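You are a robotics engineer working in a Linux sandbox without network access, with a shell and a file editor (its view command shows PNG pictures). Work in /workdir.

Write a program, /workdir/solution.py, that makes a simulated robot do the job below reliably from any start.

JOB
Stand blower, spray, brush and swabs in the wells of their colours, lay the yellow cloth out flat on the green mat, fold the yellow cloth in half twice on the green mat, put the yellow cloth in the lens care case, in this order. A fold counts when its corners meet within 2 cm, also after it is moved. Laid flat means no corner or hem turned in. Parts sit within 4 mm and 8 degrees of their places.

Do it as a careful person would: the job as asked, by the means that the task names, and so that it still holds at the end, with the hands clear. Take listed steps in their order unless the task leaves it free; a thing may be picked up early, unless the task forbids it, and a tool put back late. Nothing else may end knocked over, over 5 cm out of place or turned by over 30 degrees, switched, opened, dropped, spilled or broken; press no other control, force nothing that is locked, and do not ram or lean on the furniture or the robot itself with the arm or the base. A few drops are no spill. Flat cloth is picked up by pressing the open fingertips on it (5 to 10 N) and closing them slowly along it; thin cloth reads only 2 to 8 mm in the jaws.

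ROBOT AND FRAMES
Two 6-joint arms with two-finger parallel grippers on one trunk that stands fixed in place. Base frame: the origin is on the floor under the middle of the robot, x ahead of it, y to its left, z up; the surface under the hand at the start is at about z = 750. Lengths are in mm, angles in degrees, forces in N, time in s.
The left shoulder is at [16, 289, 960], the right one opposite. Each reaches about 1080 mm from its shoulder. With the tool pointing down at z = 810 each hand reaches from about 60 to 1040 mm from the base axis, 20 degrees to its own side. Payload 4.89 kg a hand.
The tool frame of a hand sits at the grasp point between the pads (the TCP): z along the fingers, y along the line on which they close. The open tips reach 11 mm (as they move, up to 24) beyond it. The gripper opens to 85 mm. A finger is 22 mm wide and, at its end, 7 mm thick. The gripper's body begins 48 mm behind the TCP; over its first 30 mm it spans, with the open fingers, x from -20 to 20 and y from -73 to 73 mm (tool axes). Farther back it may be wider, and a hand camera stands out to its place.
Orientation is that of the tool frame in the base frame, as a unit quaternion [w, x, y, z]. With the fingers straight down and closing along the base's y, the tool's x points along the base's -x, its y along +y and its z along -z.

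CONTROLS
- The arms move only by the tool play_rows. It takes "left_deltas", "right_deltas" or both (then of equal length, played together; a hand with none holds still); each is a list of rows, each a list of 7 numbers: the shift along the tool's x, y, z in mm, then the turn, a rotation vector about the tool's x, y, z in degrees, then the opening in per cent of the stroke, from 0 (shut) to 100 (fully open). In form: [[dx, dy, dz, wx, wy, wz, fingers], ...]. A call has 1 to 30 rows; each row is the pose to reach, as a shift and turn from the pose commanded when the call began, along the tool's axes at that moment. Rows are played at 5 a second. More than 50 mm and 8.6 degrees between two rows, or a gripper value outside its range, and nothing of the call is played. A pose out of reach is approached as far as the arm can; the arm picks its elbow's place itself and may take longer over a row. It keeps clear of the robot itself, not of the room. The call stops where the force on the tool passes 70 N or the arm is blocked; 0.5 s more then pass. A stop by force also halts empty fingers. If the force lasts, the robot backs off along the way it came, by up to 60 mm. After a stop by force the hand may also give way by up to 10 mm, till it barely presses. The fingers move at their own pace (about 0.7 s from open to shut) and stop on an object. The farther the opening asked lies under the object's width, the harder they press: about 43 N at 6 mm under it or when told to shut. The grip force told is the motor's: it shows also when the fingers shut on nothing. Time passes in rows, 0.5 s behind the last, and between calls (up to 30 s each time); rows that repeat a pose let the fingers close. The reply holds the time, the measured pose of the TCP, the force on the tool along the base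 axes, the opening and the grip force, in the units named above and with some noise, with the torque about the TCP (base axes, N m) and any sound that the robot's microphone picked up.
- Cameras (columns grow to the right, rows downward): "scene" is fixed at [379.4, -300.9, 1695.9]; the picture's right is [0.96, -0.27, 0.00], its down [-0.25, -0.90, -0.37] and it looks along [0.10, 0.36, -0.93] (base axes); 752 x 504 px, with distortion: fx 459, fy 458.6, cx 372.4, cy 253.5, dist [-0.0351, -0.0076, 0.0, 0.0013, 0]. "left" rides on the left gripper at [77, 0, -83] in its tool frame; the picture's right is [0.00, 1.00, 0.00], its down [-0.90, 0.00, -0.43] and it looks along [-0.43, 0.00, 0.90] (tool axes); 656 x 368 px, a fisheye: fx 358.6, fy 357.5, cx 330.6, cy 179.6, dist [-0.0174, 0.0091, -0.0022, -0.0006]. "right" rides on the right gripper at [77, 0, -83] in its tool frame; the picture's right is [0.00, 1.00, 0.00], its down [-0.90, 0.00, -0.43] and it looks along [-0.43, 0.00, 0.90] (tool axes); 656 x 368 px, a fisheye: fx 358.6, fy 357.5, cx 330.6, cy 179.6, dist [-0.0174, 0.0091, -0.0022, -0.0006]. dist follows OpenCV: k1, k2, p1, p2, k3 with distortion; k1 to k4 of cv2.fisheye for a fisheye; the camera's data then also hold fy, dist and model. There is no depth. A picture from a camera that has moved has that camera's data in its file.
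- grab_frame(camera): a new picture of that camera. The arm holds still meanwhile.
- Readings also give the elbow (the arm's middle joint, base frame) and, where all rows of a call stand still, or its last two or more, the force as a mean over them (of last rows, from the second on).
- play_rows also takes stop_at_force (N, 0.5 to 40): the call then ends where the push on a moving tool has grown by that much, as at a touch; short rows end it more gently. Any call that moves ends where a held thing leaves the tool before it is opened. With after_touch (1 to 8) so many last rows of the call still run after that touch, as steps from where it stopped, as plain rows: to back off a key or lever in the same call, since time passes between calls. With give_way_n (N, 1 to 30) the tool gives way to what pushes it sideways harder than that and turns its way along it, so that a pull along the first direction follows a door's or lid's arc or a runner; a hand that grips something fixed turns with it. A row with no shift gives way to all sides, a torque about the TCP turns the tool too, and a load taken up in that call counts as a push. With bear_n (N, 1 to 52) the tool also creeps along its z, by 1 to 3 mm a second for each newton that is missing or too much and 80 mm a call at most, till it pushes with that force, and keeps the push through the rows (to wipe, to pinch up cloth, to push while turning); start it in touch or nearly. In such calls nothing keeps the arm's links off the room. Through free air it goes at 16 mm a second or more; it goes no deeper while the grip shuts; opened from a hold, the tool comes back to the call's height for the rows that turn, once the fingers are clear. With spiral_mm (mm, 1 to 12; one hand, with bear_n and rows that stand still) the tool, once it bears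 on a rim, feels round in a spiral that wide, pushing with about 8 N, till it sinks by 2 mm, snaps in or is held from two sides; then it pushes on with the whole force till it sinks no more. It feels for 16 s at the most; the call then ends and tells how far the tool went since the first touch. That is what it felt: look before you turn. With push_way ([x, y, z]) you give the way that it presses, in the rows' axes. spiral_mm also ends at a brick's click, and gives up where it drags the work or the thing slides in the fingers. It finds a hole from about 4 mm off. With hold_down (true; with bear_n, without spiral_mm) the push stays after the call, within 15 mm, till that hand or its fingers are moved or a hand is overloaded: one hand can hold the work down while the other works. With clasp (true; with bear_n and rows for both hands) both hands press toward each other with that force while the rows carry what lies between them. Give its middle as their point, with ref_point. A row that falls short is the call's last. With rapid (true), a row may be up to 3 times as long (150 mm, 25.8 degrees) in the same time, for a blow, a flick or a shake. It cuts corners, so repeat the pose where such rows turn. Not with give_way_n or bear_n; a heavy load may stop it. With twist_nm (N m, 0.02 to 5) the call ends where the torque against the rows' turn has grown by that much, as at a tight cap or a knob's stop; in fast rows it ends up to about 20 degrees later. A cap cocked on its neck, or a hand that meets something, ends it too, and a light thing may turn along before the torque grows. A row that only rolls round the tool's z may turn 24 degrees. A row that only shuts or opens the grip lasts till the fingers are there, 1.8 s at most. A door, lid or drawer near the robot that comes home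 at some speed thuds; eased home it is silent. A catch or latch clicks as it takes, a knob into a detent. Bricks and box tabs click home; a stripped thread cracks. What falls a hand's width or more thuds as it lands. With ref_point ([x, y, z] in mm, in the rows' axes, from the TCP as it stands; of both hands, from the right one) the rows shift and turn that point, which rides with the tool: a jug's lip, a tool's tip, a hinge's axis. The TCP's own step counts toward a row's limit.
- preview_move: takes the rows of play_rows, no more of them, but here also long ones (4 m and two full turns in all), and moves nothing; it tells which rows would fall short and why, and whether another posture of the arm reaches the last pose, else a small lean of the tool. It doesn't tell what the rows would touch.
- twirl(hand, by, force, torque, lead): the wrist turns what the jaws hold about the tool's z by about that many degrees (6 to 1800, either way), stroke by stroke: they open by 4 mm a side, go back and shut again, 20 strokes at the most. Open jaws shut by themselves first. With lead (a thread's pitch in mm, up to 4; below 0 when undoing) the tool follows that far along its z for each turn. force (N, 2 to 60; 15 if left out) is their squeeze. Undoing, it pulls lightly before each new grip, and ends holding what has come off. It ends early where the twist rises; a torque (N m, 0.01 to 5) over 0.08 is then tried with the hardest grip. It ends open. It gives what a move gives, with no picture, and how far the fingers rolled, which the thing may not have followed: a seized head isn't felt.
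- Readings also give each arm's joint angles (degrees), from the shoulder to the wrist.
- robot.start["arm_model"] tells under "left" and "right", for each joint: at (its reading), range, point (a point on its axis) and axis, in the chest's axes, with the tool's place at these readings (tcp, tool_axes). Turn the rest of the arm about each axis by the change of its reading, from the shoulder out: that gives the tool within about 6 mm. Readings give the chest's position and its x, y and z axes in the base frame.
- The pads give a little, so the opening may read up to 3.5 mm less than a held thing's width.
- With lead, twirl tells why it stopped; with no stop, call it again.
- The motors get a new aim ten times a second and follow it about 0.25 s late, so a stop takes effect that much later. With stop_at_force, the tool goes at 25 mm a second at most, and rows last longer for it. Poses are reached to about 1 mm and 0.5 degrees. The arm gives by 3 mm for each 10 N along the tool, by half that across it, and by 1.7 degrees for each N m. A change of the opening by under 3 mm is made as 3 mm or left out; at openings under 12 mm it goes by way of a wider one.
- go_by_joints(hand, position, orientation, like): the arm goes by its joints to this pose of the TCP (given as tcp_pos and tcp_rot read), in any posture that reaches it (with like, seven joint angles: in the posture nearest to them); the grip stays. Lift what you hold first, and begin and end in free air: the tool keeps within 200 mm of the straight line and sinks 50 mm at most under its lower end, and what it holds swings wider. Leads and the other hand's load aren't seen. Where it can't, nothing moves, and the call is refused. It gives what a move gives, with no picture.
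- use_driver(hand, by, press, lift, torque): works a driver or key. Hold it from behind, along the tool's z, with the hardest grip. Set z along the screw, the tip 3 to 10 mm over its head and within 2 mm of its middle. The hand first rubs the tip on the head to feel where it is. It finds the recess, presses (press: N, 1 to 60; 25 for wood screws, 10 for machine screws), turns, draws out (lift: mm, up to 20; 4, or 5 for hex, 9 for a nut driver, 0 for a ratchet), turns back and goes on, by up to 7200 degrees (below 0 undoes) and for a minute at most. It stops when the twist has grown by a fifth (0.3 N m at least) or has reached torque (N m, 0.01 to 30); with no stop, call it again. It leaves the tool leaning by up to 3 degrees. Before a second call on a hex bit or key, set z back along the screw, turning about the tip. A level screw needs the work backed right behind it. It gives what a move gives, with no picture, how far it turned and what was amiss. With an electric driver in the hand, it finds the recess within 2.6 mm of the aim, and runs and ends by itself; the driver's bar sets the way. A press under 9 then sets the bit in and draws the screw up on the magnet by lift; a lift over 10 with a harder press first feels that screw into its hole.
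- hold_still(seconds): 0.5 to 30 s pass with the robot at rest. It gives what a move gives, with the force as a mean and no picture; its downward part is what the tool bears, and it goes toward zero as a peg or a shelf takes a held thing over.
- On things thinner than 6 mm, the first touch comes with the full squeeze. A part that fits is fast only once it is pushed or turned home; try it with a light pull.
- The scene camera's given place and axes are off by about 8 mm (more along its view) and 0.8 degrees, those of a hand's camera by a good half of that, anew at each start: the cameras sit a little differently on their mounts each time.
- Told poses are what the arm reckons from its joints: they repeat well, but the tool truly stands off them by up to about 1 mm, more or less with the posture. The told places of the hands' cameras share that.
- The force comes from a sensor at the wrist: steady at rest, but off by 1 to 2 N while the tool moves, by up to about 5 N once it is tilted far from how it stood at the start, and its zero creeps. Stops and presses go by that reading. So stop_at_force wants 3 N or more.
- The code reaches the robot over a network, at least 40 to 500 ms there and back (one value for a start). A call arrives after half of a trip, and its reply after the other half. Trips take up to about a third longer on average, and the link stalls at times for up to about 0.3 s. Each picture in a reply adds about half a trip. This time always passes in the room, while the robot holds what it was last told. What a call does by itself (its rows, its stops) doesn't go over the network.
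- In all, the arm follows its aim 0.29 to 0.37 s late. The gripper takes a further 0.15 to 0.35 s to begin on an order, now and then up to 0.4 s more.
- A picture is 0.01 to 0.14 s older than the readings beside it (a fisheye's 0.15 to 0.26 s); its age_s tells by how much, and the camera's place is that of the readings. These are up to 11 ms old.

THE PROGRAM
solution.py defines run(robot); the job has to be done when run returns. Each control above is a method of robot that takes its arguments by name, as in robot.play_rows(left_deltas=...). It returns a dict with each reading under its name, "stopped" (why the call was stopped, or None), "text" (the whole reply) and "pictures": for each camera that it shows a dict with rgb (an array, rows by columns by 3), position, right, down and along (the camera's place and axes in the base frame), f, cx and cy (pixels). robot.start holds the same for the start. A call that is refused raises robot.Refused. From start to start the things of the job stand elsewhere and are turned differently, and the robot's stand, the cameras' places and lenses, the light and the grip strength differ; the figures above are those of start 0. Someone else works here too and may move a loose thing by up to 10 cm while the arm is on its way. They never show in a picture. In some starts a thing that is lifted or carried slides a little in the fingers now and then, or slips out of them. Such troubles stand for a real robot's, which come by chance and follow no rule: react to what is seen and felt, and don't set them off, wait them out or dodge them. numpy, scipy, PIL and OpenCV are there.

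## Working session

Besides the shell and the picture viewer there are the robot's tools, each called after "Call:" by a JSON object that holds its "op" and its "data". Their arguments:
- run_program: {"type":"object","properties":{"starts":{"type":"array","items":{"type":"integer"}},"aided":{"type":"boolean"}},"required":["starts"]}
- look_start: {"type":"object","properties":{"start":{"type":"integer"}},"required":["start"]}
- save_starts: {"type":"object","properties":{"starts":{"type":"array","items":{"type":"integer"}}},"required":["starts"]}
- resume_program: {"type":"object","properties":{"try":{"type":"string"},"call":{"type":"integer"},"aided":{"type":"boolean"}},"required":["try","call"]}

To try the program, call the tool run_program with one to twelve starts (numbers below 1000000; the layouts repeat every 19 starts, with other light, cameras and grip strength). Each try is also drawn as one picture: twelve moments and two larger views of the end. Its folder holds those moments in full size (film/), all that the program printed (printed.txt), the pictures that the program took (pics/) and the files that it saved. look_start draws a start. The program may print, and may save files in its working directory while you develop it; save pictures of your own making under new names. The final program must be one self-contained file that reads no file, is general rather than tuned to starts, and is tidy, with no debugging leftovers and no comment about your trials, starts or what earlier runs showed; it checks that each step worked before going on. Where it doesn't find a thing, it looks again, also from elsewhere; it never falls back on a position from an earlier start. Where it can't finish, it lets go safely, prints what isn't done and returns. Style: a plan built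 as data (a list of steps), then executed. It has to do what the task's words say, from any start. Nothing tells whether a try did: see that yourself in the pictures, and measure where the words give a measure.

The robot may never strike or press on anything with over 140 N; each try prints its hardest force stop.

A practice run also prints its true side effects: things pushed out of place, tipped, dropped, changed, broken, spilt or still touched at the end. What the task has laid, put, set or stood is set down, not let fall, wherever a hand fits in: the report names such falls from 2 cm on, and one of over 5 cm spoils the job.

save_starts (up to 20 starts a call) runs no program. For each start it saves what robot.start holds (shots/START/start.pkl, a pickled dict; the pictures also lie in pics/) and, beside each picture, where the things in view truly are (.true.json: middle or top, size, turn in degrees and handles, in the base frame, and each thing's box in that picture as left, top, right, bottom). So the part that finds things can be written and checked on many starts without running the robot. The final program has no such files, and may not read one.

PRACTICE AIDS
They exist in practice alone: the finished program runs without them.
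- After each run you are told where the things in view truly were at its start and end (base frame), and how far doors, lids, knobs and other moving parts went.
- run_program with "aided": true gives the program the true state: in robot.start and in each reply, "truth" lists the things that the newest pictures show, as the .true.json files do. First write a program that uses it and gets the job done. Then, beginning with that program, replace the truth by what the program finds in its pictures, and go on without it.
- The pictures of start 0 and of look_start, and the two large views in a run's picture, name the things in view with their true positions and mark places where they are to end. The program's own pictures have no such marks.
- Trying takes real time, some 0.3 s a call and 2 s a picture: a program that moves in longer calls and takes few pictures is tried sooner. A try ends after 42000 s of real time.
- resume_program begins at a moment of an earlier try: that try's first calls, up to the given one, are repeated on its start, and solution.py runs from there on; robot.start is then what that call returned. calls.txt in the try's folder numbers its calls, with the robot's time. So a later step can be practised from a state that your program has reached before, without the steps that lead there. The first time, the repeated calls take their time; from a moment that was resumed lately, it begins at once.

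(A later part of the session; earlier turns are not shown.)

```bash
cd /workdir; sed -n 340,660p dev/src/50_cloth.py; cat dev/mock.py; cat /tmp/mk19.py; cat dev/e18.py; cat dev/e19.py
```

```text
        if is_flat(cloth, 0 if to_smooth or curled else np.clip(1.5 * (attempt - 4), 0, 9)) and is_on_mat(bench, cloth):
            return
        stale, widest = (0, cloth.area) if cloth.area > 1.04 * widest else (stale + 1, widest)
        near = cloth_home(bench)
        own = [corner for xy in bench.own_corners if (corner := corner_near(cloth, xy, 50))]
        cloth = cloth._replace(corners=own or cloth.corners)
        try:
            if in_case(bench, cloth.middle):
                near = hang_out(bench, cloth, attempt)
            elif norm(cloth.outline.mean(axis=0) - near) > 110:
                near = tow(bench, cloth)
            elif to_smooth and (draws > 1 or not curled):
                draws, stale = draws - 1, stale - 1
                smooth(bench, cloth)
            elif curled:
                dabs, stale = dabs - 1, stale - 1
                for tip in curled:
                    dab(bench, cloth, tip)
            elif (stale < 4 or is_spread(cloth)) and (hem := best_hem(bench, cloth, tried)):
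                _, grips, turn, lay, ends = hem
                tried = tried[-1:] + [ends]
                if pinch(bench.rig, grips):
                    spread(bench, grips, turn, lay)
                    tried, draws, dabs = [], 2, 1
            else:
                near, stale, widest = hang_out(bench, cloth, attempt), 0, 0.0
        except (Slipped, Blocked) as mishap:
            note('MISHAP', mishap)
            give_up_hold(bench)
    raise Trouble('the yellow cloth does not lie flat')


# ---------------------------------------------------------------- folding

def box_corner(cloth, x, y):
    return cloth.middle + turned(cloth.size / 2 * [x, y], cloth.angle)


def corner_of(cloth, x, y):
    """The outline's corner by a corner of its rectangle."""
    corner = corner_near(cloth, box_corner(cloth, x, y), 22)
    return corner.tip if corner else box_corner(cloth, x, y)


def edge_along(cloth, start, way):
    """Where a line from a place inside the cloth crosses its outline."""
    offsets = cloth.outline - start
    ahead = offsets[(offsets @ way > 0) & (np.abs(cross(way, offsets)) < 9)] @ way
    if not len(ahead):
        raise Spoiled
    return start + way * np.median(ahead)


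def is_strip(cloth):
    return (np.abs(cloth.size - [CLOTH_SIDE / 2, CLOTH_SIDE]) < V['tol1']).all() and cloth.area > 0.88 * cloth.size.prod()


def is_packet(cloth):
    return (np.abs(cloth.size - CLOTH_SIDE / 2) < V['tol2']).all() and cloth.area > 0.85 * cloth.size.prod()


def still_there(bench, grips):
    """Goes over some grips and looks whether the cloth's outline is where it was last seen; gives the last view if so."""
    rig, cloth = bench.rig, bench.cloth
    rig.move({hand: rig.over(hand, backed(standing(grip, grip.pos, MAT_Z), 130), CLEAR_Z) for hand, grip in grips.items()}, hold=2)
    for hand, grip in grips.items():
        plan = Plan(rig.view(hand), grip.pos, 110, MAT_Z + 2, 2.0)
        inside = np.zeros(plan.seen.shape, np.uint8)
        cv2.fillPoly(inside, [np.int32((cloth.outline - plan.origin)[:, ::-1] / plan.step)], 1)
        differs = np.where(inside, is_colour(plan.rgb, 'green'), is_colour(plan.rgb, 'yellow')) & plan.seen
        differs = ndimage.binary_opening(differs, np.ones((7, 7)))
        note('differs', differs.sum() * 4)
        if differs.sum() * plan.step ** 2 > 600:
            return None
    return plan.view


def facing(left, right, gap, lean):
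    """Grips on the two ends of a line, closing across it, with the cameras outward and the fingers leaning inward."""
    side = heading(left - right)
    return {hand: Pose(at(xy, CLEAR_Z), side - 90 - 90 * OUTWARD[hand], gap, -OUTWARD[hand] * unit(side) * lean)
            for hand, xy in zip(HANDS, (left, right))}


def drape(bench, slant, middle, low, roll):
    """Lifts what both hands pinch till it hangs in half, lowers it past the table's edge and draws it on to the mat."""
    rig = bench.rig
    begin = {hand: rig.aim[hand] for hand in HANDS}
    left, right = (tip_of(begin[hand])[:2] for hand in HANDS)
    turn, square = heading(left - right) - 90, bench.mat.angle

    def holding(xy, rise, angle, roll=0.0):
        swing = Rot.from_rotvec(at(unit(angle + 90), 0) * roll, degrees=True) * Rot.from_euler('z', angle - turn, degrees=True)
        half = unit(angle + 90) * norm(left - right) / 2
        return {hand: with_tips_at(pose_at(pose.pos, swing * rotation(pose), pose), at(xy + OUTWARD[hand] * half, MAT_Z + rise))
                for hand, pose in begin.items()}

    end = middle + unit(square + slant) * 44
    run = (end - bench.on_mat(25 - TABLE_EDGE, 0)) @ unit(square) / unit(slant / 2)[0]
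    bend = end - unit(square + slant / 2) * run
    out = bend - unit(square) * 65
    rig.move(together(holding((left + right) / 2, 135, turn), holding(out, 135, square)), step=22, hold=2)
    note('GAPS hanging', gaps(ct('hanging')), [rig.width(h) for h in HANDS])
    if not all(rig.pinches(hand) for hand in HANDS):
        raise Slipped('the yellow cloth')
    arc = [holding(bend + unit(square + slant * share / 2) * run * share, low, square + slant * share, roll * share)
           for share in np.linspace(0, 1, 5)]
    rig.move(together(holding(out, low, square), *arc), step=13, hold=1)
    spy(rig, 'right'); note('GAPS held', gaps(ct('held')), [rig.width(h) for h in HANDS])
    release(rig, HANDS, 16, height=low * 0.65)
    return see_cloth(bench, middle)


def fold_once(bench):
    """Drapes the cloth from the middles of its side hems and lays it slanted, so that both arms reach across it."""
    for gap in (40.0, 46.0, 52.0, 42.0):
        cloth = bench.cloth
        if not is_flat(cloth, 14):
            raise Spoiled
        middles = []
        for hand in HANDS:
            near, far = (corner_of(cloth, x, OUTWARD[hand]) for x in (-1, 1))
            ahead = bench.ridge * (CLOTH_SIDE - norm(far - near)) / 2
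            middles.append((near + far) / 2 + turned([ahead, -OUTWARD[hand] * 16], cloth.angle))
        grips = facing(*middles, gap, 0)
        note('MIDDLES', middles)
        if still_there(bench, grips) and pinch(bench.rig, grips):
            break
        see_cloth(bench, cloth.middle)
    else:
        raise Spoiled
    middle, slant = bench.on_mat(0, -4), 35
    strip = drape(bench, slant, middle, 10, 0)
    bench.own_corners = [middle + turned([-CLOTH_SIDE / 4, y * CLOTH_SIDE / 2], bench.mat.angle + slant) for y in (-1, 1)]
    note('GAPS fold1', gaps(ct('fold1')), strip.size, strip.angle, strip.area / strip.size.prod())
    if not is_strip(strip):
        raise Spoiled


def crease_ends(strip):
    """The places on the strip's fold and on its hem between which it is folded again."""
    left, right = corner_of(strip, -1, 1), corner_of(strip, -1, -1)
    angle = heading(left - right) - 90
    middle = (left + right) / 2 + unit(angle) * 60
    return edge_along(strip, middle, unit(angle)), edge_along(strip, middle, -unit(angle))


def take_strip(rig, grips):
    """Lifts the fold into a tent, which raises the lower hem too, and pinches both hems under its ridge."""
    if not pinch(rig, {'left': grips['left']}):
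        return False
    low = rig.aim['left']
    across = unit(heading(grips['left'].pos - grips['right'].pos))
    for rise, deeper in ((60, 0), (66, 3), (72, 6)):
        back = 112 - np.sqrt(112 ** 2 - rise ** 2)
        rig.go('left', standing(low, tip_of(low)[:2] - across * back, MAT_Z + rise), step=10, hold=1)
        if pinch(rig, {'right': grips['right']._replace(pos=grips['right'].pos + at(across * deeper, 0))}):
            spy(rig, 'right'); ct('hem pinched')
            if rig.width('right') > TWO_LAYERS:
                return True
            release(rig, ['right'], 40)
    rig.go('left', low, step=10)
    release(rig, ['left'], 40)
    return False


def draw_taut(rig):
    """Brings the pinched crease level and stretches it."""
    fold, hem = (tip_of(rig.aim[hand]) for hand in HANDS)
    across = unit(heading(fold - hem))

    def holding(span):
        return {hand: with_tips_at(rig.changed(hand, lean=across * lean), at(fold[:2] - across * back, MAT_Z + 70))
                for hand, lean, back in (('left', -23, 0), ('right', 2, span))}

    rig.move(together(holding(norm(fold - hem))), step=10, hold=1)
    rig.move(together(holding(norm(fold - hem) + 36)), step=2, stop_at_force=3)
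    span = norm(tip_of(rig.aim['left']) - tip_of(rig.aim['right'])) - 2
    rig.move(together(holding(span)))
    note('TAUT2', norm(fold - hem), span, [rig.width(h) for h in HANDS]); spy(rig, 'right'); ct('taut')


def fold_again(bench):
    """Drapes the strip from the middles of its fold and of its hems."""
    for gap, inside in ((40.0, 15), (44.0, 17), (48.0, 14), (40.0, 19)):
        strip = bench.cloth
        if not is_strip(strip):
            raise Spoiled
        fold, hem = crease_ends(strip)
        across = unit(heading(fold - hem))
        grips = facing(fold - across * inside, hem + across * 16, gap, 25)
        note('ENDS', fold, hem)
        if still_there(bench, grips) and take_strip(bench.rig, grips):
            break
        see_cloth(bench, strip.middle)
    else:
        raise Spoiled
    draw_taut(bench.rig)
    middle = bench.on_mat(-25, HOME_Y)
    packet = drape(bench, 0, middle, 17, V['roll'])
    bench.own_corners = [middle - turned([CLOTH_SIDE / 4] * 2, bench.mat.angle)]
    note('GAPS fold2', gaps(ct('fold2')), packet.size, packet.area / packet.size.prod()); peer(bench)
    if not is_packet(packet):
        raise Spoiled


# ---------------------------------------------------------------- packing

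# Balls round the gripper and its camera, in the tool's axes: x, y, z, radius.
HAND_BALLS = np.array([(0, 25, -10, 14), (0, -25, -10, 14), (0, 48, -58, 24), (0, -48, -58, 24),
                       (0, 0, -105, 48), (0, 0, -165, 48), (77, 0, -92, 32)], float)


def hand_room(bench, pose):
    """The room between a hand in any pose and the things that stand about."""
    balls = pose.pos + rotation(pose).apply(HAND_BALLS[:, :3])
    return min((np.min(np.hypot(np.maximum(norm(balls[:, :2] - place) - radius, 0), np.maximum(balls[:, 2] - top, 0)) - HAND_BALLS[:, 3])
                for place, radius, top in obstacles(bench)), default=100.0)


def tray_path(bench, way, roll):
    """Poses that comb the hanging packet over a wall of the tray and trail it out inside, along a heading."""
    wall = on_case(bench.case, TRAY_MIDDLE) - unit(way) * TRAY_SIZE[0] / 2
    yaw = wrap(way + roll, bench.rig.bearing('left', wall))
    return [standing(Pose(None, yaw, 0.0), wall + unit(way) * ahead, CASE_FLOOR_Z + rise)
            for ahead, rise in ((-26, 222), (-26, 104), (0, 102), (30, 96), (55, 78), (72, 55), (90, 32), (144, 14))]


def tray_way(bench):
    """The heading and the roll of the left hand with which the packet is best laid in the tray."""
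    options = []
    for way, roll in itertools.product(wrap(bench.case.angle + np.array([0, 90, 180]), 20), (-90, 90)):
        path = tray_path(bench, way, roll)
        if all(bench.rig.reaches('left', pose) for pose in path):
            room = min(hand_room(bench, pose) for pose in path)
            options.append((min(room, 20) - 0.08 * abs(way - 20) - 0.02 * abs(path[0].yaw) - V['flip'] * roll / 90, way, roll))
    note('ways', np.round(options).tolist())
    if not options:
        raise Trouble('the lens care case is out of reach')
    return max(options)[1:]


def fold_seen(view, near, outward):
    """The middle of the packet's thick fold, from a view along it."""
    plan = Plan(view, near, 50, MAT_Z + 9)
    offsets = plan.xy[yellow_patch(plan)] - near
    aside = cross(outward, offsets)
    return near + outward * np.median([(offsets[np.abs(aside - t) < 1] @ outward).max(initial=-20) for t in range(-14, 15, 4)])


def scoop(rig, hand, pin, outward):
    """Takes a fold with all its layers: one finger pins the cloth inside it, the other rolls it up and gets under it."""
    def rocked(gap, rock):
        pose = Pose(np.zeros(3), heading(outward) - 90, gap, outward * rock)
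        return with_tips_at(pose, pin + at(outward * unit(rock)[0], unit(rock)[1]) * (max(gap, 3) / 2 + 7))

    first = rocked(32.0, -8)
    rig.go(hand, backed(first, 25), backed(first, 5), step=20, hold=1)
    rig.go(hand, rig.aim[hand], hold=5, bear_n=6)
    pin = pin + UP * (rig.aim[hand].pos[2] - first.pos[2])
    with contextlib.suppress(Slipped):
        for stage in ([(26, -9), (20, -10), (20, -10)], [(20, 5), (17, 20), (14, 35)], [(11.9, 33), (11.9, 0)], [(0, 0)]):
            rig.go(hand, *[rocked(*station) for station in stage], hold=1, bear_n=6)
        rig.go(hand, rig.changed(hand, 12), hold=2)
    note('SCOOP', rig.width(hand), pin); spy(rig, hand); ct('scooped')
    return rig.aim[hand].gap < 7 and rig.width(hand) > TWO_LAYERS


def pack(bench):
    """Takes the packet by the middle of its last fold and trails it into the tray."""
    rig, hand = bench.rig, 'left'
    bench.park(other(hand))
    locate_case(bench, hand)
    tray_way(bench)
    for inside in (29, 31, 27, 33):
        packet = bench.cloth
        if not is_packet(packet):
            raise Spoiled
        bench.park(other(hand))
        outward = unit(packet.angle)
        edge = edge_along(packet, packet.middle, outward)
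        if view := still_there(bench, {hand: Pose(at(edge + unit(packet.angle + 90) * 25, CLEAR_Z), packet.angle - 90, 32.0)}):
            note('CREASE', edge, fold_seen(view, edge, outward))
            if scoop(rig, hand, at(fold_seen(view, edge, outward) - outward * inside, MAT_Z + 7), outward):
                break
            release(rig, [hand], 30, height=6)
        see_cloth(bench, packet.middle)
    else:
        raise Spoiled
    begin, bench.busy = rig.aim[hand]._replace(lean=(0.0, 0.0)), hand
    rig.go(hand, *[standing(begin, begin.pos[:2] - outward * back, MAT_Z + rise) for back, rise in ((5, 35), (30, 90), (45, 225))],
           step=20, hold=1)
    spy(rig, hand); note('GAPS hang', gaps(ct('hang')), rig.width(hand))
    for looks in (True, False):
        way, roll = tray_way(bench)
        path = tray_path(bench, way, roll)
        rig.go(hand, path[0], step=25, hold=2)
        if looks:
            bench.case = find_case([rig.view(hand), rig.view('scene')], bench.case.middle, 130) or bench.case
    rig.go(hand, path[1], step=20, hold=1)
    rig.go(hand, *path[2:], step=12, hold=1); spy(rig, hand); note('GAPS laid', gaps(ct('laid')), rig.force(hand), rig.width(hand), way, roll)
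    bench.busy = None
    release(rig, [hand], 16, CASE_FLOOR_Z, 8)
    bench.own_corners = [on_case(bench.case, TRAY_MIDDLE) + turned([-CLOTH_SIDE / 4, np.sign(roll) * CLOTH_SIDE / 4], way)]
    check_packed(bench)


def check_packed(bench):
    bench.park('right')
    tray = on_case(bench.case, TRAY_MIDDLE)
    view = bench.look_at('left', tray, 1080)
    case = locate_case(bench, 'left', view)
    bench.cloth = packet = find_cloth([view], tray, CASE_FLOOR_Z) or see_cloth(bench, tray)
    note_cloth(packet); note('GAPS tray', gaps(ct('tray')), packet.size, packet.area / packet.size.prod())
    if not is_packet(packet) or box_distance(packet.outline, on_case(case, TRAY_MIDDLE), TRAY_SIZE, case.angle).max() > 0:
        raise Spoiled
import sys, os; sys.path.insert(0,'/workdir'); sys.path.insert(0,'/workdir/dev')
os.makedirs('/tmp/mock_start%s'%(sys.argv[1] if len(sys.argv)>1 else 0),exist_ok=True); os.chdir('/tmp/mock_start%s'%(sys.argv[1] if len(sys.argv)>1 else 0))
import lib; from lib import *
st=pickle.load(open('/workdir/shots/7/start.pkl','rb'))
CAM=np.array([[0,1,0],[-.9026,0,-.4305],[-.4305,0,.9026]]).T
class Mock:
    class Refused(Exception): pass
    def __init__(s,shapes,readings):
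        s.start={**st,**readings}; s.r={k:v for k,v in s.start.items() if k!='pictures'}; s.shapes=shapes; s.t=0; s.held=False
    def pose(s,h):
        w,x,y,z=s.r[h+'_tcp_rot']; return np.array(s.r[h+'_tcp_pos'],float),Rot.from_quat([x,y,z,w])
    def play_rows(s,**k):
        stopped=None
        for h in HANDS:
            rows=k.get(h+'_deltas')
            if not rows: continue
            assert 1<=len(rows)<=30
            p,R=s.pose(h); last=(np.zeros(3),Rot.identity())
            if 'stop_at_force' in k: rows=rows[:max(len(rows)//5,1)]; stopped='touch'
            for r in rows:
                q=Rot.from_rotvec(r[3:6],degrees=True)
                assert norm(r[:3]-last[0])<=50 and np.degrees((last[1].inv()*q).magnitude())<=8.6,(r,last)
                last=(np.array(r[:3]),q)
            p=p+R.apply(last[0]); R=R*last[1]; g=rows[-1][6]*.85
            if 'bear_n' in k: p[2]=777
            if p[2]<772: print('LOW',h,p)
            if g==0: s.held=True
            if g>0 and s.held and s.r[h+'_width']<3: s.held=False; s.shapes=s.shapes[1:] or s.shapes
            x,y,z,w=R.as_quat(); s.r.update({h+'_tcp_pos':p.tolist(),h+'_tcp_rot':[w,x,y,z],h+'_width':max(g,2.)})
        s.t+=len(k.get("left_deltas") or k["right_deltas"])*.2+.7
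        return {**s.r,'stopped':stopped,'text':'','time_s':s.t}
    def grab_frame(s,camera):
        pic=dict(st['pictures'][camera])
        if camera!='scene':
            p,R=s.pose(camera); pic['position']=p+R.apply([77,0,-83]); A=R.as_matrix()@CAM
            pic['right'],pic['down'],pic['along']=A.T
        v=View(pic); H,W=v.rgb.shape[:2]; px=np.stack(np.meshgrid(np.arange(W),np.arange(H)),-1).reshape(-1,2)
        xy=v.on_level(px,754); im=np.zeros((H*W,3),np.uint8)+[110,50,35]
        im[box_distance(xy,[544,10],MAT_SIZE)<0]=[70,140,95]
        poly=s.shapes[0]
        if s.held and len(s.shapes)==3: poly=box_corners([545,55],[124,150],2)
        im=im.reshape(H,W,3).astype(np.uint8)
        if len(poly)==4: poly=np.concatenate([np.linspace(a,b,30) for a,b in zip(poly,np.roll(poly,-1,0))])
        uv=v.project(np.column_stack([poly,np.full(len(poly),754)])); uv=uv[uv[:,0]>-999]
        if len(uv): cv2.fillPoly(im,[np.int32(uv*16)],(230,185,50),shift=4)
        pic['rgb']=im
        return {'pictures':{camera:pic},'time_s':s.t}
def rec(n):
    d=pickle.load(open(f'/workdir/runs/{n}_right.pkl','rb')); t=[x for x in d['truth'] if x['name']=='yellow cloth'][0]; m=[x for x in d['truth'] if x['name']=='green mat'][0]
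    return find_cloth([View(d['pic'],d['mount'])],t['centre'][:2]).outline[::2]-m['top'][:2]+[544,10]
if __name__=='__main__':
    shapes=[rec('007_start64/v106'),rec('007_start64/v117'),rec('007_start49/v161'),rec('007_start73/v178'),rec('007_start64/v137')+[0,20],box_corners([545,5],[124,246],2),box_corners([545,66],[128,130],2),box_corners([550,290],[128,130],-19)]
    path='/workdir/runs/007_start64/state_room.pkl'
    b=load_state(Spy(Mock(shapes,pickle.load(open(path,'rb'))['readings'])),path); b.rig.mounts={}
    lib.locate_case=lambda bench,hand,view=None: bench.case
    for f in (lay_flat,fold_once,fold_again,pack): f(b); print('done',f.__name__,DEV['t'])
    hang_out(b,b.cloth,0); b.cloth=see_cloth(b,b.cloth.middle); give_up_hold(b); print(search_cloth(b))
import sys; sys.argv=['x','171']; sys.path.insert(0,'/workdir/dev')
from mock import *
exec(open('/workdir/dev/e19.py').read(), lib.__dict__)
path='/workdir/runs/007_start64/state_room.pkl'
def bench(shapes):
    m=Mock(shapes,pickle.load(open(path,'rb'))['readings']); b=load_state(Spy(m),path); b.rig.mounts={}; return b,m
lib.locate_case=lambda bench,hand,view=None: bench.case
lib.find_case=lambda *a: None
V0=dict(V)
def stage(f,shapes,pushes=()):
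    b,m=bench(shapes); pushes=list(pushes); di=lib.smooth
    def d(*a): di(*a); m.shapes=pushes.pop(0)
    lib.smooth=d
    if f is not lay_flat: see_cloth(b,shapes[0].mean(0))
    f(b); lib.smooth=di; print('done',f.__name__,round(DEV['t']),end='; '); import shutil; shutil.copy('log.txt',f'log_{f.__name__}.txt')
for st in (171,173,176,178):
    vs,more=lib.TABLE[st]; V.update(V0); V.update(tol=36,**more); V.update(vs[0]); print('\n',st,end=' ')
    stage(lay_flat,[rec('007_start64/v117'),rec('007_start49/v161'),box_corners([564,2],[232,246],2)],[[box_corners([545,2],[246,246],1)]])
    stage(fold_once,[box_corners([545,2],[246,246],1),box_corners([545,6],[128,246],35)])
    def f2(b): lib.fold2(b,vs)
    stage(f2,[box_corners([545,6],[128,246],35),box_corners([520,-4],[126,126],1)])
    b,m=bench([0]); tray=on_case(b.case,TRAY_MIDDLE)
    stage(pack,[box_corners([520,-4],[126,126],1),box_corners(tray,[126,126],b.case.angle)])
stage(fold_again,[box_corners([545,6],[128,246],35),box_corners([520,-4],[126,126],1)])
def topple(b, item, where):
    rig = b.rig; rng = np.random.default_rng(START)
    xy = on_case(b.case, TRAY_MIDDLE + [55, 0]) if where == 'tray' else free_spot(b, item) + rng.uniform(-15, 15, 2)
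    if item.name not in b.loose: return
    hand = next((h for h in HANDS[::-1] if all(rig.reaches(h, Pose(at(p, CLEAR_Z), 0., OPEN), 25) for p in (xy, b.loose[item.name]))), None)
    if hand is None: return
    b.park(other(hand))
    if not pick_item(b, hand, item, 0.): return
    above = rig.changed(hand, pos=at(xy, 762 + item.grip_height + 10)); rig.go(hand, *carry_path(b, item, rig.aim[hand], above), step=30)
    lean = unit(above.yaw + 180 + rng.uniform(-25, 25)) * -38
    rig.go(hand, above._replace(lean=lean, pos=at(xy, 758 + item.grip_height * .79 + item.width * .3)), hold=1); b.busy = None
    rig.go(hand, rig.changed(hand, gap=OPEN), hold=4); rig.go(hand, rig.changed(hand, 100, lean=(0., 0.))); note('TOPPLED', item.name, where)
def lenient(f, item=None):
    def g(b):
        try:
            if item and V.get('topple') and ITEMS[V['topple'][0]] is item:
                try: topple(b, item, V['topple'][1])
                except (Slipped, Blocked) as e: note('topple mishap', e); clear_hands(b)
            f(b)
        except Exception as e:
            note('TROUBLE', e, traceback.format_exc()[-500:]); print('trouble', e)
            if f is lay_flat and not is_flat(see_cloth(b, b.cloth.middle), 8, 22): raise
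            if f is not lay_flat: clear_hands(b)
    return g
TABLE = {
 152: dict(flat='S', draw='slow', fold1='arc', over=14, dig=0, lean2=30, open=24., pack='F'),
 153: dict(flat='B', draw='slow', fold1='comb', over=14, dig=8, lean2=0, open=40., pack='A'),
 154: dict(flat='S', draw='fast', fold1='comb', over=11, dig=8, lean2=30, open=24., pack='A', topple=(3, 'mat')),
 155: dict(flat='S', draw='close', fold1='arc', over=14, dig=0, lean2=None, more=20, open=40., pack='F'),
 156: dict(flat='B', draw='close', fold1='arc', over=11, dig=8, lean2=0, open=24., pack='F', topple=(0, 'mat')),
 157: dict(flat='S', draw='slow', fold1='comb', over=14, dig=0, lean2=30, more=15, open=40., pack='A'),
 159: dict(flat='S', draw='close', fold1='arc', over=17, dig=0, lean2=0, open=24., pack='A'),
 160: dict(flat='S', draw='fast', fold1='arc', over=14, dig=8, lean2=30, open=40., pack='F'),
 162: dict(flat='B', draw='fast', fold1='arc', over=14, dig=8, lean2=None, more=20, open=24., pack='A'),
 164: dict(flat='S', draw='slow', fold1='comb', over=11, dig=0, lean2=0, open=40., pack='F', topple=(2, 'tray')),
 168: dict(flat='B', draw='slow', fold1='arc', over=17, dig=8, lean2=30, more=15, open=24., pack='F'),
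 170: dict(flat='S', draw='close', fold1='comb', over=14, dig=0, lean2=30, open=24., pack='A'),
}
class Late(BaseException): pass
_play = Rig.play
def _timed(s, rows, options):
    if time.time() - T0 > 5700: raise Late
    return _play(s, rows, options)
Rig.play = _timed
def run(robot):
    global SETBACKS, ROUNDS, ITEM_TRIES
    b = Bench(Spy(robot)); V.update(tol=36, **TABLE[START]); note('V', V); SETBACKS = 0; ROUNDS = 10; ITEM_TRIES = 4
    plan = [s._replace(action=lenient(s.action, ITEMS[k - 1] if 1 <= k <= 4 else None)) if 1 <= k <= 7 else s for k, s in enumerate(PLAN)]
    try: print(len(execute(b, plan)), 'left'); b.park(*HANDS)
    except BaseException: note(traceback.format_exc()); print('exception')
T1 = dict(kind='T', expose=10, hem_in=3.5, lean=20, slide=0, bias=3)
T2 = dict(kind='T', expose=12, hem_in=5, lean=30, slide=0, bias=3)
T3 = dict(kind='T', expose=7, hem_in=2, lean=20, slide=0, bias=3)
T4 = dict(kind='T', expose=0, hem_in=-4, lean=25, slide=12, bias=3)
S1 = dict(kind='S', expose=0, bias=8, slide=14)
BASE = dict(drag=40, along=False, press=38, force=7)
TABLE = {
 171: ([T1, S1], dict(BASE, take=(22, 6))),
 172: ([T2, T4], dict(BASE, press=26, drag=28, take=(14, 0))),
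 173: ([S1, T1], dict(BASE, along=True, press=26, drag=28, take=(22, 6))),
 174: ([T1, T4], dict(BASE, force=12, take=(14, 0))),
 175: ([T1, S1], dict(BASE, force=4, take=(14, 4))),
 176: ([T4, T2], dict(BASE, drag=28, take=(22, 6))),
 178: ([T3, S1], dict(BASE, along=True, press=16, drag=28, take=(14, 0))),
 179: ([S1, T2], dict(BASE, press=20, drag=28, take=(14, 4))),
 180: ([T2, S1], dict(BASE, take=(14, 4))),
 181: ([T4, T1], dict(BASE, along=True, press=40, force=10, take=(22, 6))),
 182: ([S1, T3], dict(BASE, drag=28, force=12, take=(14, 0))),
 183: ([T1, T2], dict(BASE, drag=28, take=(22, 6))),
}
class Late(BaseException): pass
_play = Rig.play
def _timed(s, rows, options):
    if time.time() - T0 > 4500: raise Late
    return _play(s, rows, options)
Rig.play = _timed
def hold_T(b, fold, hem, across):
    rig = b.rig; more = 11 * unit(V['lean'])[0]
    grips = facing(fold - across * (V['fold_in'] + more), hem + across * (V['hem_in'] + more), 40., V['lean'])
    still_there(b, grips); touch_down(rig, grips, 7); spy(rig, 'right'); ct('pressed')
    if V['slide']: rig.go('right', rig.changed('right', pos=rig.aim['right'].pos + at(across * V['slide'], 0)), step=3, hold=1, bear_n=6); spy(rig, 'right'); ct('slid')
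    return shut_on_cloth(rig, HANDS, 7)
def hold_S(b, fold, hem, across):
    rig = b.rig; yaw = heading(across) - 90; b.park('left')
    touch_down(rig, {'right': Pose(at(hem + across * 9, CLEAR_Z), yaw, 34., across * 4)}, 5)
    rig.go('right', rig.changed('right', pos=rig.aim['right'].pos + at(across * V['slide'], 0)), step=4, hold=1, bear_n=5); spy(rig, 'right')
    rig.go('right', *[rig.changed('right', gap=g) for g in (25, 17, 8, 0)], bear_n=5)
    p = rig.aim['right']; rig.go('right', rig.changed('right', 4), standing(p._replace(lean=across * 32), tip_of(p), MAT_Z + 4), step=10, hold=1); note('SCOOP', rig.width('right')); spy(rig, 'right')
    rig.go('left', *rig.over('left', Pose(at(fold + across * 25, 930), yaw, 34.), 960))
    take_fold(rig, 'left', fold, across, yaw)
    rig.move({h: [rig.changed(h, 10)] for h in HANDS}, hold=1)
    return all(rig.pinches(h) for h in HANDS)
def fold2(b, variants):
    rig = b.rig
    for k, variant in enumerate(variants):
        V.update(variant); note('FOLD2', variant)
        fold, hem = crease_ends(b.cloth); across = unit(heading(fold - hem)); note('ENDS', fold, hem)
        held = (hold_T if V['kind'] == 'T' else hold_S)(b, fold, hem, across)
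        rig.move({h: [rig.changed(h, 45)] for h in HANDS}, step=15, hold=2); spy(rig, 'right'); spy(rig, 'left'); oc = ct('lifted')
        sides = np.sort(norm(oc - np.roll(oc, -1, 0))) if oc is not None else [0, 0, 0, 0]
        both = sides[3] < 232; note('LIFT', held, both, sides, [rig.width(h) for h in HANDS])
        if held and (both or k == len(variants) - 1): break
        release(rig, HANDS, 40, height=4); see_cloth(b, b.cloth.middle); note('GAPS put back', gaps(ct('back')), b.cloth.size)
        if not is_strip(b.cloth): raise Spoiled
    else: raise Spoiled
    packet = drape(b, 0, b.on_mat(-25, HOME_Y), 8); note('GAPS fold2', gaps(ct('fold2')), packet.size)
    if not is_packet(packet): raise Spoiled
def run(robot):
    global ROUNDS
    b = Bench(Spy(robot)); variants, more = TABLE[START]; V.update(tol=36, **more); note('V', more); ROUNDS = 8
    try:
        survey(b); make_room(b)
        for cycle in range(3):
            try:
                try: lay_flat(b)
                except Trouble as e:
                    note('NOT FLAT', e)
                    if not is_flat(see_cloth(b, b.cloth.middle), 14): continue
                save_state(b, f'flat{cycle}'); V.update(variants[0]); fold_once(b); save_state(b, f'strip{cycle}')
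                fold2(b, variants); save_state(b, f'packet{cycle}')
                pack(b); note('PACKED'); save_state(b, f'tray{cycle}')
            except (Spoiled, Slipped, Blocked, Trouble, robot.Refused) as e:
                note('SETBACK', repr(e), traceback.format_exc()[-300:])
                if not isinstance(e, Spoiled): give_up_hold(b)
            variants = variants[::-1]
    except Late: note('LATE')
    except BaseException: note(traceback.format_exc()); print('exception')
```

```bash
cd /workdir; grep -h "slid " runs/*/log.txt | awk '{print $4,$5,$6}' | sort | awk '{a[$1]=a[$1]" "$2"/"$3} END{for(k in a) print k, a[k]}'
```

```text
swabs  -1/0.93 -1/0.94 -1/0.95 -1/0.96 -1/0.96 -1/0.96 -1/0.97 0/0.91 0/0.94 0/0.95 0/0.95 0/0.97 0/0.98 0/0.98 0/0.99 1/0.88 1/0.92 1/0.94 1/0.94 1/0.96 1/0.98 1/0.98 2/0.92
slid  [[563,/-130, [[661,/-134,
spray  -1/0.91 -1/0.92 -1/0.94 -1/0.96 -2/0.93 -2/0.95 0/0.87 0/0.9 0/0.93 0/0.93 0/0.96 0/0.97 0/0.97 0/0.97 0/0.97 0/0.98 1/0.93 1/0.94 1/0.94 1/0.94 1/0.96 15/0.91 2/0.86 2/0.95 3/0.96
blower  -1/0.67 -1/0.73 -1/0.89 -1/0.93 0/0.71 0/0.81 0/0.86 0/0.86 0/0.87 0/0.89 0/0.89 1/0.77 1/0.82 1/0.88 1/0.91 1/0.91 1/0.92 19/0.82 2/0.58 2/0.73 2/0.84 2/0.86 3/0.58 3/0.89 4/0.59 4/0.59 4/0.87
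brush  -1/0.83 -1/0.89 -1/0.89 -1/0.9 -1/0.94 -1/0.95 -1/0.95 -1/0.96 -1/0.96 -2/0.69 -2/0.79 -2/0.84 -2/0.91 -2/0.91 -2/0.93 -2/0.93 -2/0.94 -2/0.95 -3/0.78 -3/0.82 -3/0.88 -3/0.93 -3/0.94 -3/0.97 0/0.9 1/0.87 19/0.75 5/0.69
```

```bash
cd /workdir; grep -n "rooms\|SIGHT\|TROUBLE\|MISHAP" runs/024_start155/log.txt | cut -c1-220; grep -n -A8 "rooms" runs/024_start155/log.txt | cut -c1-200 | head -60; grep -l "rooms" runs/*/log.txt
```

```text
109:[74 162.7|787] MISHAP stopped in row 11 (left hand): the held thing left the tool; the commanded pose is now the measured one
129:[91 191.7|890] SIGHT Sight(foot=array([704.63, 156.16, 764.93]), axis=array([0.99, 0.1 , 0.05])) 87.37
131:[92 194.2|898] rooms -2.65 39.25
142:[101 211.3|963] SIGHT Sight(foot=array([704.54, 157.5 , 762.93]), axis=array([0.99, 0.09, 0.07])) 85.87
144:[102 213.7|971] rooms -2.54 37.93
155:[111 231.4|1036] SIGHT Sight(foot=array([704.45, 157.54, 763.18]), axis=array([0.99, 0.09, 0.07])) 86.23
157:[112 234.5|1045] rooms -2.63 38.12
168:[121 251.6|1090] SIGHT Sight(foot=array([704.85, 157.28, 764.49]), axis=array([0.99, 0.09, 0.05])) 86.86
170:[122 254.1|1096] rooms -2.9 38.2
189:[138 286.0|1175] SIGHT Sight(foot=array([704.31, 157.1 , 764.06]), axis=array([0.99, 0.1 , 0.06])) 86.42
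191:[139 288.6|1181] rooms -2.12 38.12
202:[148 305.8|1233] SIGHT Sight(foot=array([704.27, 157.1 , 763.91]), axis=array([0.99, 0.1 , 0.08])) 85.62
204:[149 309.0|1241] rooms -2.17 38.3
215:[158 326.2|1292] SIGHT Sight(foot=array([704.47, 157.58, 764.91]), axis=array([0.99, 0.09, 0.05])) 87.25
217:[159 328.7|1299] rooms -2.59 38.2
228:[168 345.8|1357] SIGHT Sight(foot=array([704.75, 157.23, 763.21]), axis=array([0.99, 0.1 , 0.06])) 86.28
230:[169 348.3|1365] rooms -2.53 38.14
236:[174 359.1|1403] TROUBLE the brush does not stand in its well Traceback (most recent call last):
281:[201 411.1|1619] MISHAP stopped in row 8 (left hand): the held thing left the tool; the commanded pose is now the measured one
301:[218 440.1|1723] SIGHT Sight(foot=array([672.23,  64.05, 746.81]), axis=array([0.04, 0.03, 1.  ])) 2.82
131:[92 194.2|898] rooms -2.65 39.25
132-[93 197.7|910] move None {} ('left', array([739.7, 157.9, 846.6]), array([-0.4,  0.2, -0.2]), 14.0)
133-[94 199.0|914] move None {} ('left', array([739.8, 157.7, 808.3]), array([0. , 0.2, 0.8]), 14.0)
134-[95 200.8|921] move None {'bear_n': 3} ('left', array([740.1, 157.9, 802.3]), array([0. , 0. , 0.8]), 14.0)
135-[96 203.7|930] move None {'bear_n': 3} ('left', array([743.4, 116.1, 794. ]), array([0.5, 0.4, 0.6]), 14.0)
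136-[97 205.0|935] move None {} ('left', array([744.1, 115.5, 854.4]), array([0.6, 1. , 0.1]), 14.0)
137-[98 208.9|950] move None {} ('left', array([744.1,  59.3, 918.2]), array([0.5, 0.6, 1. ]), 84.8)
138-[99 208.9|953] view left
139-[100 211.3|961] move None {} ('left', array([743.2, 209.5, 917.5]), array([0.4, 0.1, 0.8]), 84.8)
--
144:[102 213.7|971] rooms -2.54 37.93
145-[103 217.8|987] move None {} ('left', array([739.5, 160.1, 845.2]), array([0.4, 0.6, 0.2]), 12.7)
146-[104 219.1|991] move None {} ('left', array([739.1, 160.1, 806.7]), array([ 0.9, -0.5,  1. ]), 12.7)
147-[105 221.0|997] move None {'bear_n': 3} ('left', array([739.2, 160.4, 802.9]), array([0.3, 0.5, 0.8]), 12.7)
148-[106 223.9|1007] move None {'bear_n': 3} ('left', array([743.2, 118.4, 792.2]), array([-0.1,  0.4,  0.6]), 12.7)
149-[107 225.2|1012] move None {} ('left', array([743.4, 118.4, 852. ]), array([ 0.2,  0.2, -0.2]), 12.7)
150-[108 229.0|1024] move None {} ('left', array([744.3,  60.8, 917.5]), array([0.6, 0.8, 0.7]), 85.3)
151-[109 229.0|1026] view left
152-[110 231.4|1034] move None {} ('left', array([743.8, 210.5, 916.9]), array([0.5, 0.3, 0.5]), 85.3)
--
157:[112 234.5|1045] rooms -2.63 38.12
158-[113 238.0|1055] move None {} ('left', array([739.1, 159.6, 845.6]), array([0. , 0.5, 0.7]), 14.3)
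159-[114 239.2|1058] move None {} ('left', array([738.7, 159.5, 807.1]), array([0.3, 0. , 1.1]), 14.3)
160-[115 241.1|1062] move None {'bear_n': 3} ('left', array([738.7, 159.6, 805.3]), array([ 0.6, -0.1,  1.2]), 14.3)
161-[116 244.0|1069] move None {'bear_n': 3} ('left', array([742.1, 117.9, 796. ]), array([0.3, 0.3, 0.1]), 14.3)
162-[117 245.3|1071] move None {} ('left', array([742.4, 118. , 855.6]), array([ 0.1,  0.6, -0.1]), 14.3)
163-[118 249.2|1079] move None {} ('left', array([743.8,  60.5, 917.4]), array([0. , 0.5, 0.4]), 85.3)
164-[119 249.2|1081] view left
165-[120 251.6|1088] move None {} ('left', array([743.7, 211. , 917.7]), array([0.3, 0.2, 0.4]), 85.3)
--
170:[122 254.1|1096] rooms -2.9 38.2
171-[123 258.2|1106] move None {} ('left', array([740.3, 159.1, 846.3]), array([0. , 0.3, 0.5]), 13.2)
172-[124 259.5|1109] move None {} ('left', array([740.1, 159.4, 807.7]), array([-0.5, -0.1,  0.9]), 13.2)
173-[125 261.4|1115] move None {'bear_n': 3} ('left', array([740.2, 159.3, 801.8]), array([0.5, 0.4, 0.4]), 13.2)
174-[126 264.3|1121] move None {'bear_n': 3} ('left', array([744.5, 117.6, 791.4]), array([0.5, 0.2, 1.2]), 13.2)
175-[127 265.5|1124] move None {} ('left', array([744.1, 117.7, 851.9]), array([0.4, 0.3, 0. ]), 13.2)
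176-[128 269.4|1132] move None {} ('left', array([ 338.1,  518.2, 1029.4]), array([0.3, 0. , 0.5]), 85.3)
177-[129 269.4|1133] view scene
178-[130 272.8|1139] move None {} ('left', array([ 648.5,  339.7, 1067.5]), array([0.3, 0.3, 0.3]), 85.3)
--
191:[139 288.6|1181] rooms -2.12 38.12
192-[140 292.1|1192] move None {} ('left', array([739.4, 159.8, 846.5]), array([ 0.1,  0.4, -0.2]), 13.5)
193-[141 293.4|1196] move None {} ('left', array([739.3, 160.1, 808.3]), array([0.1, 0.6, 1.3]), 13.5)
194-[142 295.2|1200] move None {'bear_n': 3} ('left', array([739.5, 159.9, 806.3]), array([0.2, 0.2, 1.4]), 13.5)
195-[143 298.1|1207] move None {'bear_n': 3} ('left', array([743.7, 117.6, 797.8]), array([-0.1,  1.2,  0.9]), 13.5)
196-[144 299.4|1210] move None {} ('left', array([743.7, 117.7, 857.9]), array([0.7, 0.1, 0.1]), 13.5)
197-[145 303.4|1224] move None {} ('left', array([743.2,  60.9, 917.6]), array([0. , 0.1, 0.4]), 85.3)
198-[146 303.4|1226] view left
199-[147 305.8|1231] move None {} ('left', array([742.8, 210.9, 917.5]), array([0.2, 0.3, 0.3]), 85.3)
--
204:[149 309.0|1241] rooms -2.17 38.3
205-[150 312.6|1252] move None {} ('left', array([739.6, 159.1, 846.5]), array([0. , 0. , 0.2]), 13.5)
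206-[151 313.9|1256] move None {} ('left', array([739.5, 159.4, 808.3]), array([0.2, 0. , 0.4]), 13.5)
207-[152 315.7|1262] move None {'bear_n': 3} ('left', array([739.6, 159.1, 802.9]), array([0.3, 0.2, 1. ]), 13.5)
208-[153 318.6|1271] move None {'bear_n': 3} ('left', array([743.5, 117.4, 793.5]), array([0. , 1.1, 0.2]), 13.5)
209-[154 319.9|1274] move None {} ('left', array([743.7, 117.4, 853.3]), array([ 0.1, -0.1,  0. ]), 13.5)
210-[155 323.8|1282] move None {} ('left', array([743.6,  60.3, 917.6]), array([0.2, 0.7, 0.1]), 85.3)
211-[156 323.8|1284] view left
212-[157 326.2|1290] move None {} ('left', array([743.3, 210.8, 917.3]), array([ 0.3, -0.2,  0.9]), 85.3)
--
runs/024_start152/log.txt
runs/024_start155/log.txt
runs/024_start162/log.txt
runs/024_start164/log.txt
```

```bash
cd /workdir; for s in 152 162 164; do echo == $s; grep -n -A6 "rooms" runs/024_start$s/log.txt | cut -c1-200 | head -30; done; grep -h "slid " runs/*/log.txt | grep -v "slid (s" | awk '$6<0.8' | head -20; grep -l "slid brush -2 0.69\|slid brush 5 0.69" runs/*/log.txt
```

```text
== 152
131:[85 193.3|757] rooms 232.95 290.95
132-[86 194.4|763] move stopped in row 3 (right hand): the force on the tool changed by as much as was asked; the commanded pose now lies on the row's line, as far along as the tool got {'stop_at_forc
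133-[87 195.4|770] move None {} ('right', array([ 851.1, -100.3,  845.4]), array([-0.5,  3.9,  0.2]), 48.3)
134-[88 198.9|785] move None {} ('right', array([ 851.6, -102.4,  848.1]), array([-0.8, -0.7,  0. ]), 13.6)
135-[89 200.1|791] move None {} ('right', array([ 851.2, -101.7,  810.1]), array([-1.1, -0.5, -0.5]), 13.6)
136-[90 202.0|800] move None {'bear_n': 3} ('right', array([ 851.1, -101.2,  805.6]), array([-1.2,  2.4,  1.2]), 13.6)
137-[91 204.8|824] move None {'bear_n': 3} ('right', array([ 874.2, -131.8,  810.6]), array([-7.7, 10.2,  8.1]), 13.6)
--
146:[97 214.4|863] rooms 232.99 290.99
147-[98 216.8|871] move None {'stop_at_force': 5} ('right', array([850.5, -98.3, 777.5]), array([ 0.1, -0.1,  0.5]), 47.9)
148-[99 218.5|878] move None {} ('right', array([850.5, -98.2, 777.5]), array([-0.2,  0.2,  0.3]), 25.5)
149-[100 222.5|896] move None {} ('right', array([533.1, -42.9, 786.2]), array([-0.8, -0.1, -0.1]), 25.5)
150-[101 223.9|903] move stopped in row 4 (right hand): the force on the tool changed by as much as was asked; the commanded pose now lies on the row's line, as far along as the tool got {'stop_at_for
151-[102 225.8|909] move None {} ('right', array([533. , -42.9, 779.4]), array([-1. , -0.3,  0.1]), 52.4)
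152-[103 227.2|914] move None {} ('right', array([532.9, -42.6, 830.5]), array([-1.2,  0.2, -0.2]), 52.4)
== 162
95:[68 152.7|569] rooms 164.13 180.5
96-[69 155.3|577] move None {'stop_at_force': 5} ('left', array([616.5,  22.8, 777. ]), array([-0.1,  0.4,  0.2]), 50.5)
97-[70 157.4|581] move None {} ('left', array([616.5,  22.8, 777. ]), array([-0.2,  0.1,  0.4]), 23.2)
98-[71 159.4|585] move None {} ('left', array([616.3,  22.8, 847. ]), array([-0.2,  0. ,  0.2]), 50.5)
99-[72 163.0|592] move None {} ('left', array([616.7,  17.7, 851.3]), array([-0.1,  0.2,  0. ]), 13.7)
100-[73 164.3|596] move None {} ('left', array([616.9,  17.6, 813.3]), array([-0.3,  0. ,  0.7]), 13.7)
101-[74 166.3|600] move None {'bear_n': 3} ('left', array([616.1,  17.3, 807. ]), array([-0.3, -0.1,  0.2]), 13.7)
--
123:[92 199.5|700] rooms 127.18 159.08
124-[93 202.0|707] move None {'stop_at_force': 5} ('left', array([688.3,  63.6, 778. ]), array([ 0.1, -0.3,  0.7]), 50.2)
125-[94 204.0|715] move None {} ('left', array([688.3,  63.6, 778. ]), array([ 0. , -0.6,  0.5]), 29.6)
126-[95 206.3|725] move None {} ('left', array([634.6,  30.8, 785.4]), array([ 0.3,  0. , -0.2]), 29.6)
127-[96 208.0|733] move stopped in row 5 (left hand): the force on the tool changed by as much as was asked; the commanded pose now lies on the row's line, as far along as the tool got {'stop_at_force
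128-[97 209.7|739] move None {} ('left', array([634.7,  30.7, 778.2]), array([ 0.3, -0.8,  0.5]), 54.3)
129-[98 211.5|744] move None {} ('left', array([634.1,  30.9, 843. ]), array([ 0.2, -0.7,  0.2]), 54.3)
== 164
100:[66 172.1|626] rooms 24.08 61.72
101-[67 174.9|633] move None {'stop_at_force': 5} ('left', array([626.2, 425.2, 781.8]), array([-0.1, -0.4,  0.5]), 42.3)
102-[68 177.7|641] move None {} ('left', array([626.2, 425.2, 782. ]), array([-0.1, -0.3,  0.6]), 21.6)
103-[69 181.9|658] move None {} ('left', array([512.8, 170.3, 790.4]), array([ 0.4, -0.1,  0.3]), 21.6)
104-[70 184.0|668] move stopped in row 6 (left hand): the force on the tool changed by as much as was asked; the commanded pose now lies on the row's line, as far along as the tool got {'stop_at_force
105-[71 186.0|673] move None {} ('left', array([513.2, 169.9, 778.7]), array([0.2, 0.2, 0.2]), 46.4)
106-[72 188.0|678] move None {} ('left', array([512.7, 170.2, 851.8]), array([ 0.6, -0.1,  0. ]), 46.4)
[21 56.9|214] slid blower -1 0.67
[21 62.0|213] slid blower 0 0.71
[21 50.9|192] slid blower 1 0.77
[111 259.7|1070] slid brush -2 0.69
[117 284.5|1200] slid brush -3 0.78
[123 309.2|1322] slid brush 5 0.69
[66 152.7|590] slid brush 19 0.75
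[52 125.9|497] slid blower -1 0.73
[21 56.9|265] slid blower 4 0.59
[34 84.1|356] slid blower 4 0.59
[47 111.2|448] slid blower 3 0.58
[60 138.5|539] slid blower 2 0.58
[21 55.0|263] slid blower 2 0.73
[85 191.9|1012] slid brush -2 0.79
[235 485.7|3742] TRUE slid [[563, -130, 754], [423, 73, 753], [423, 71, 755], [562, -126, 755]] open 0.5 top 763.0 sides [247.0, 3.0, 241.0, 4.0]
[114 243.4|1757] TRUE slid [[661, -134, 753], [661, -127, 753], [522, 72, 756], [541, 65, 755]] open 0.48 top 775.0 sides [7.0, 243.0, 20.0, 232.0]
runs/023_start151/log.txt
```

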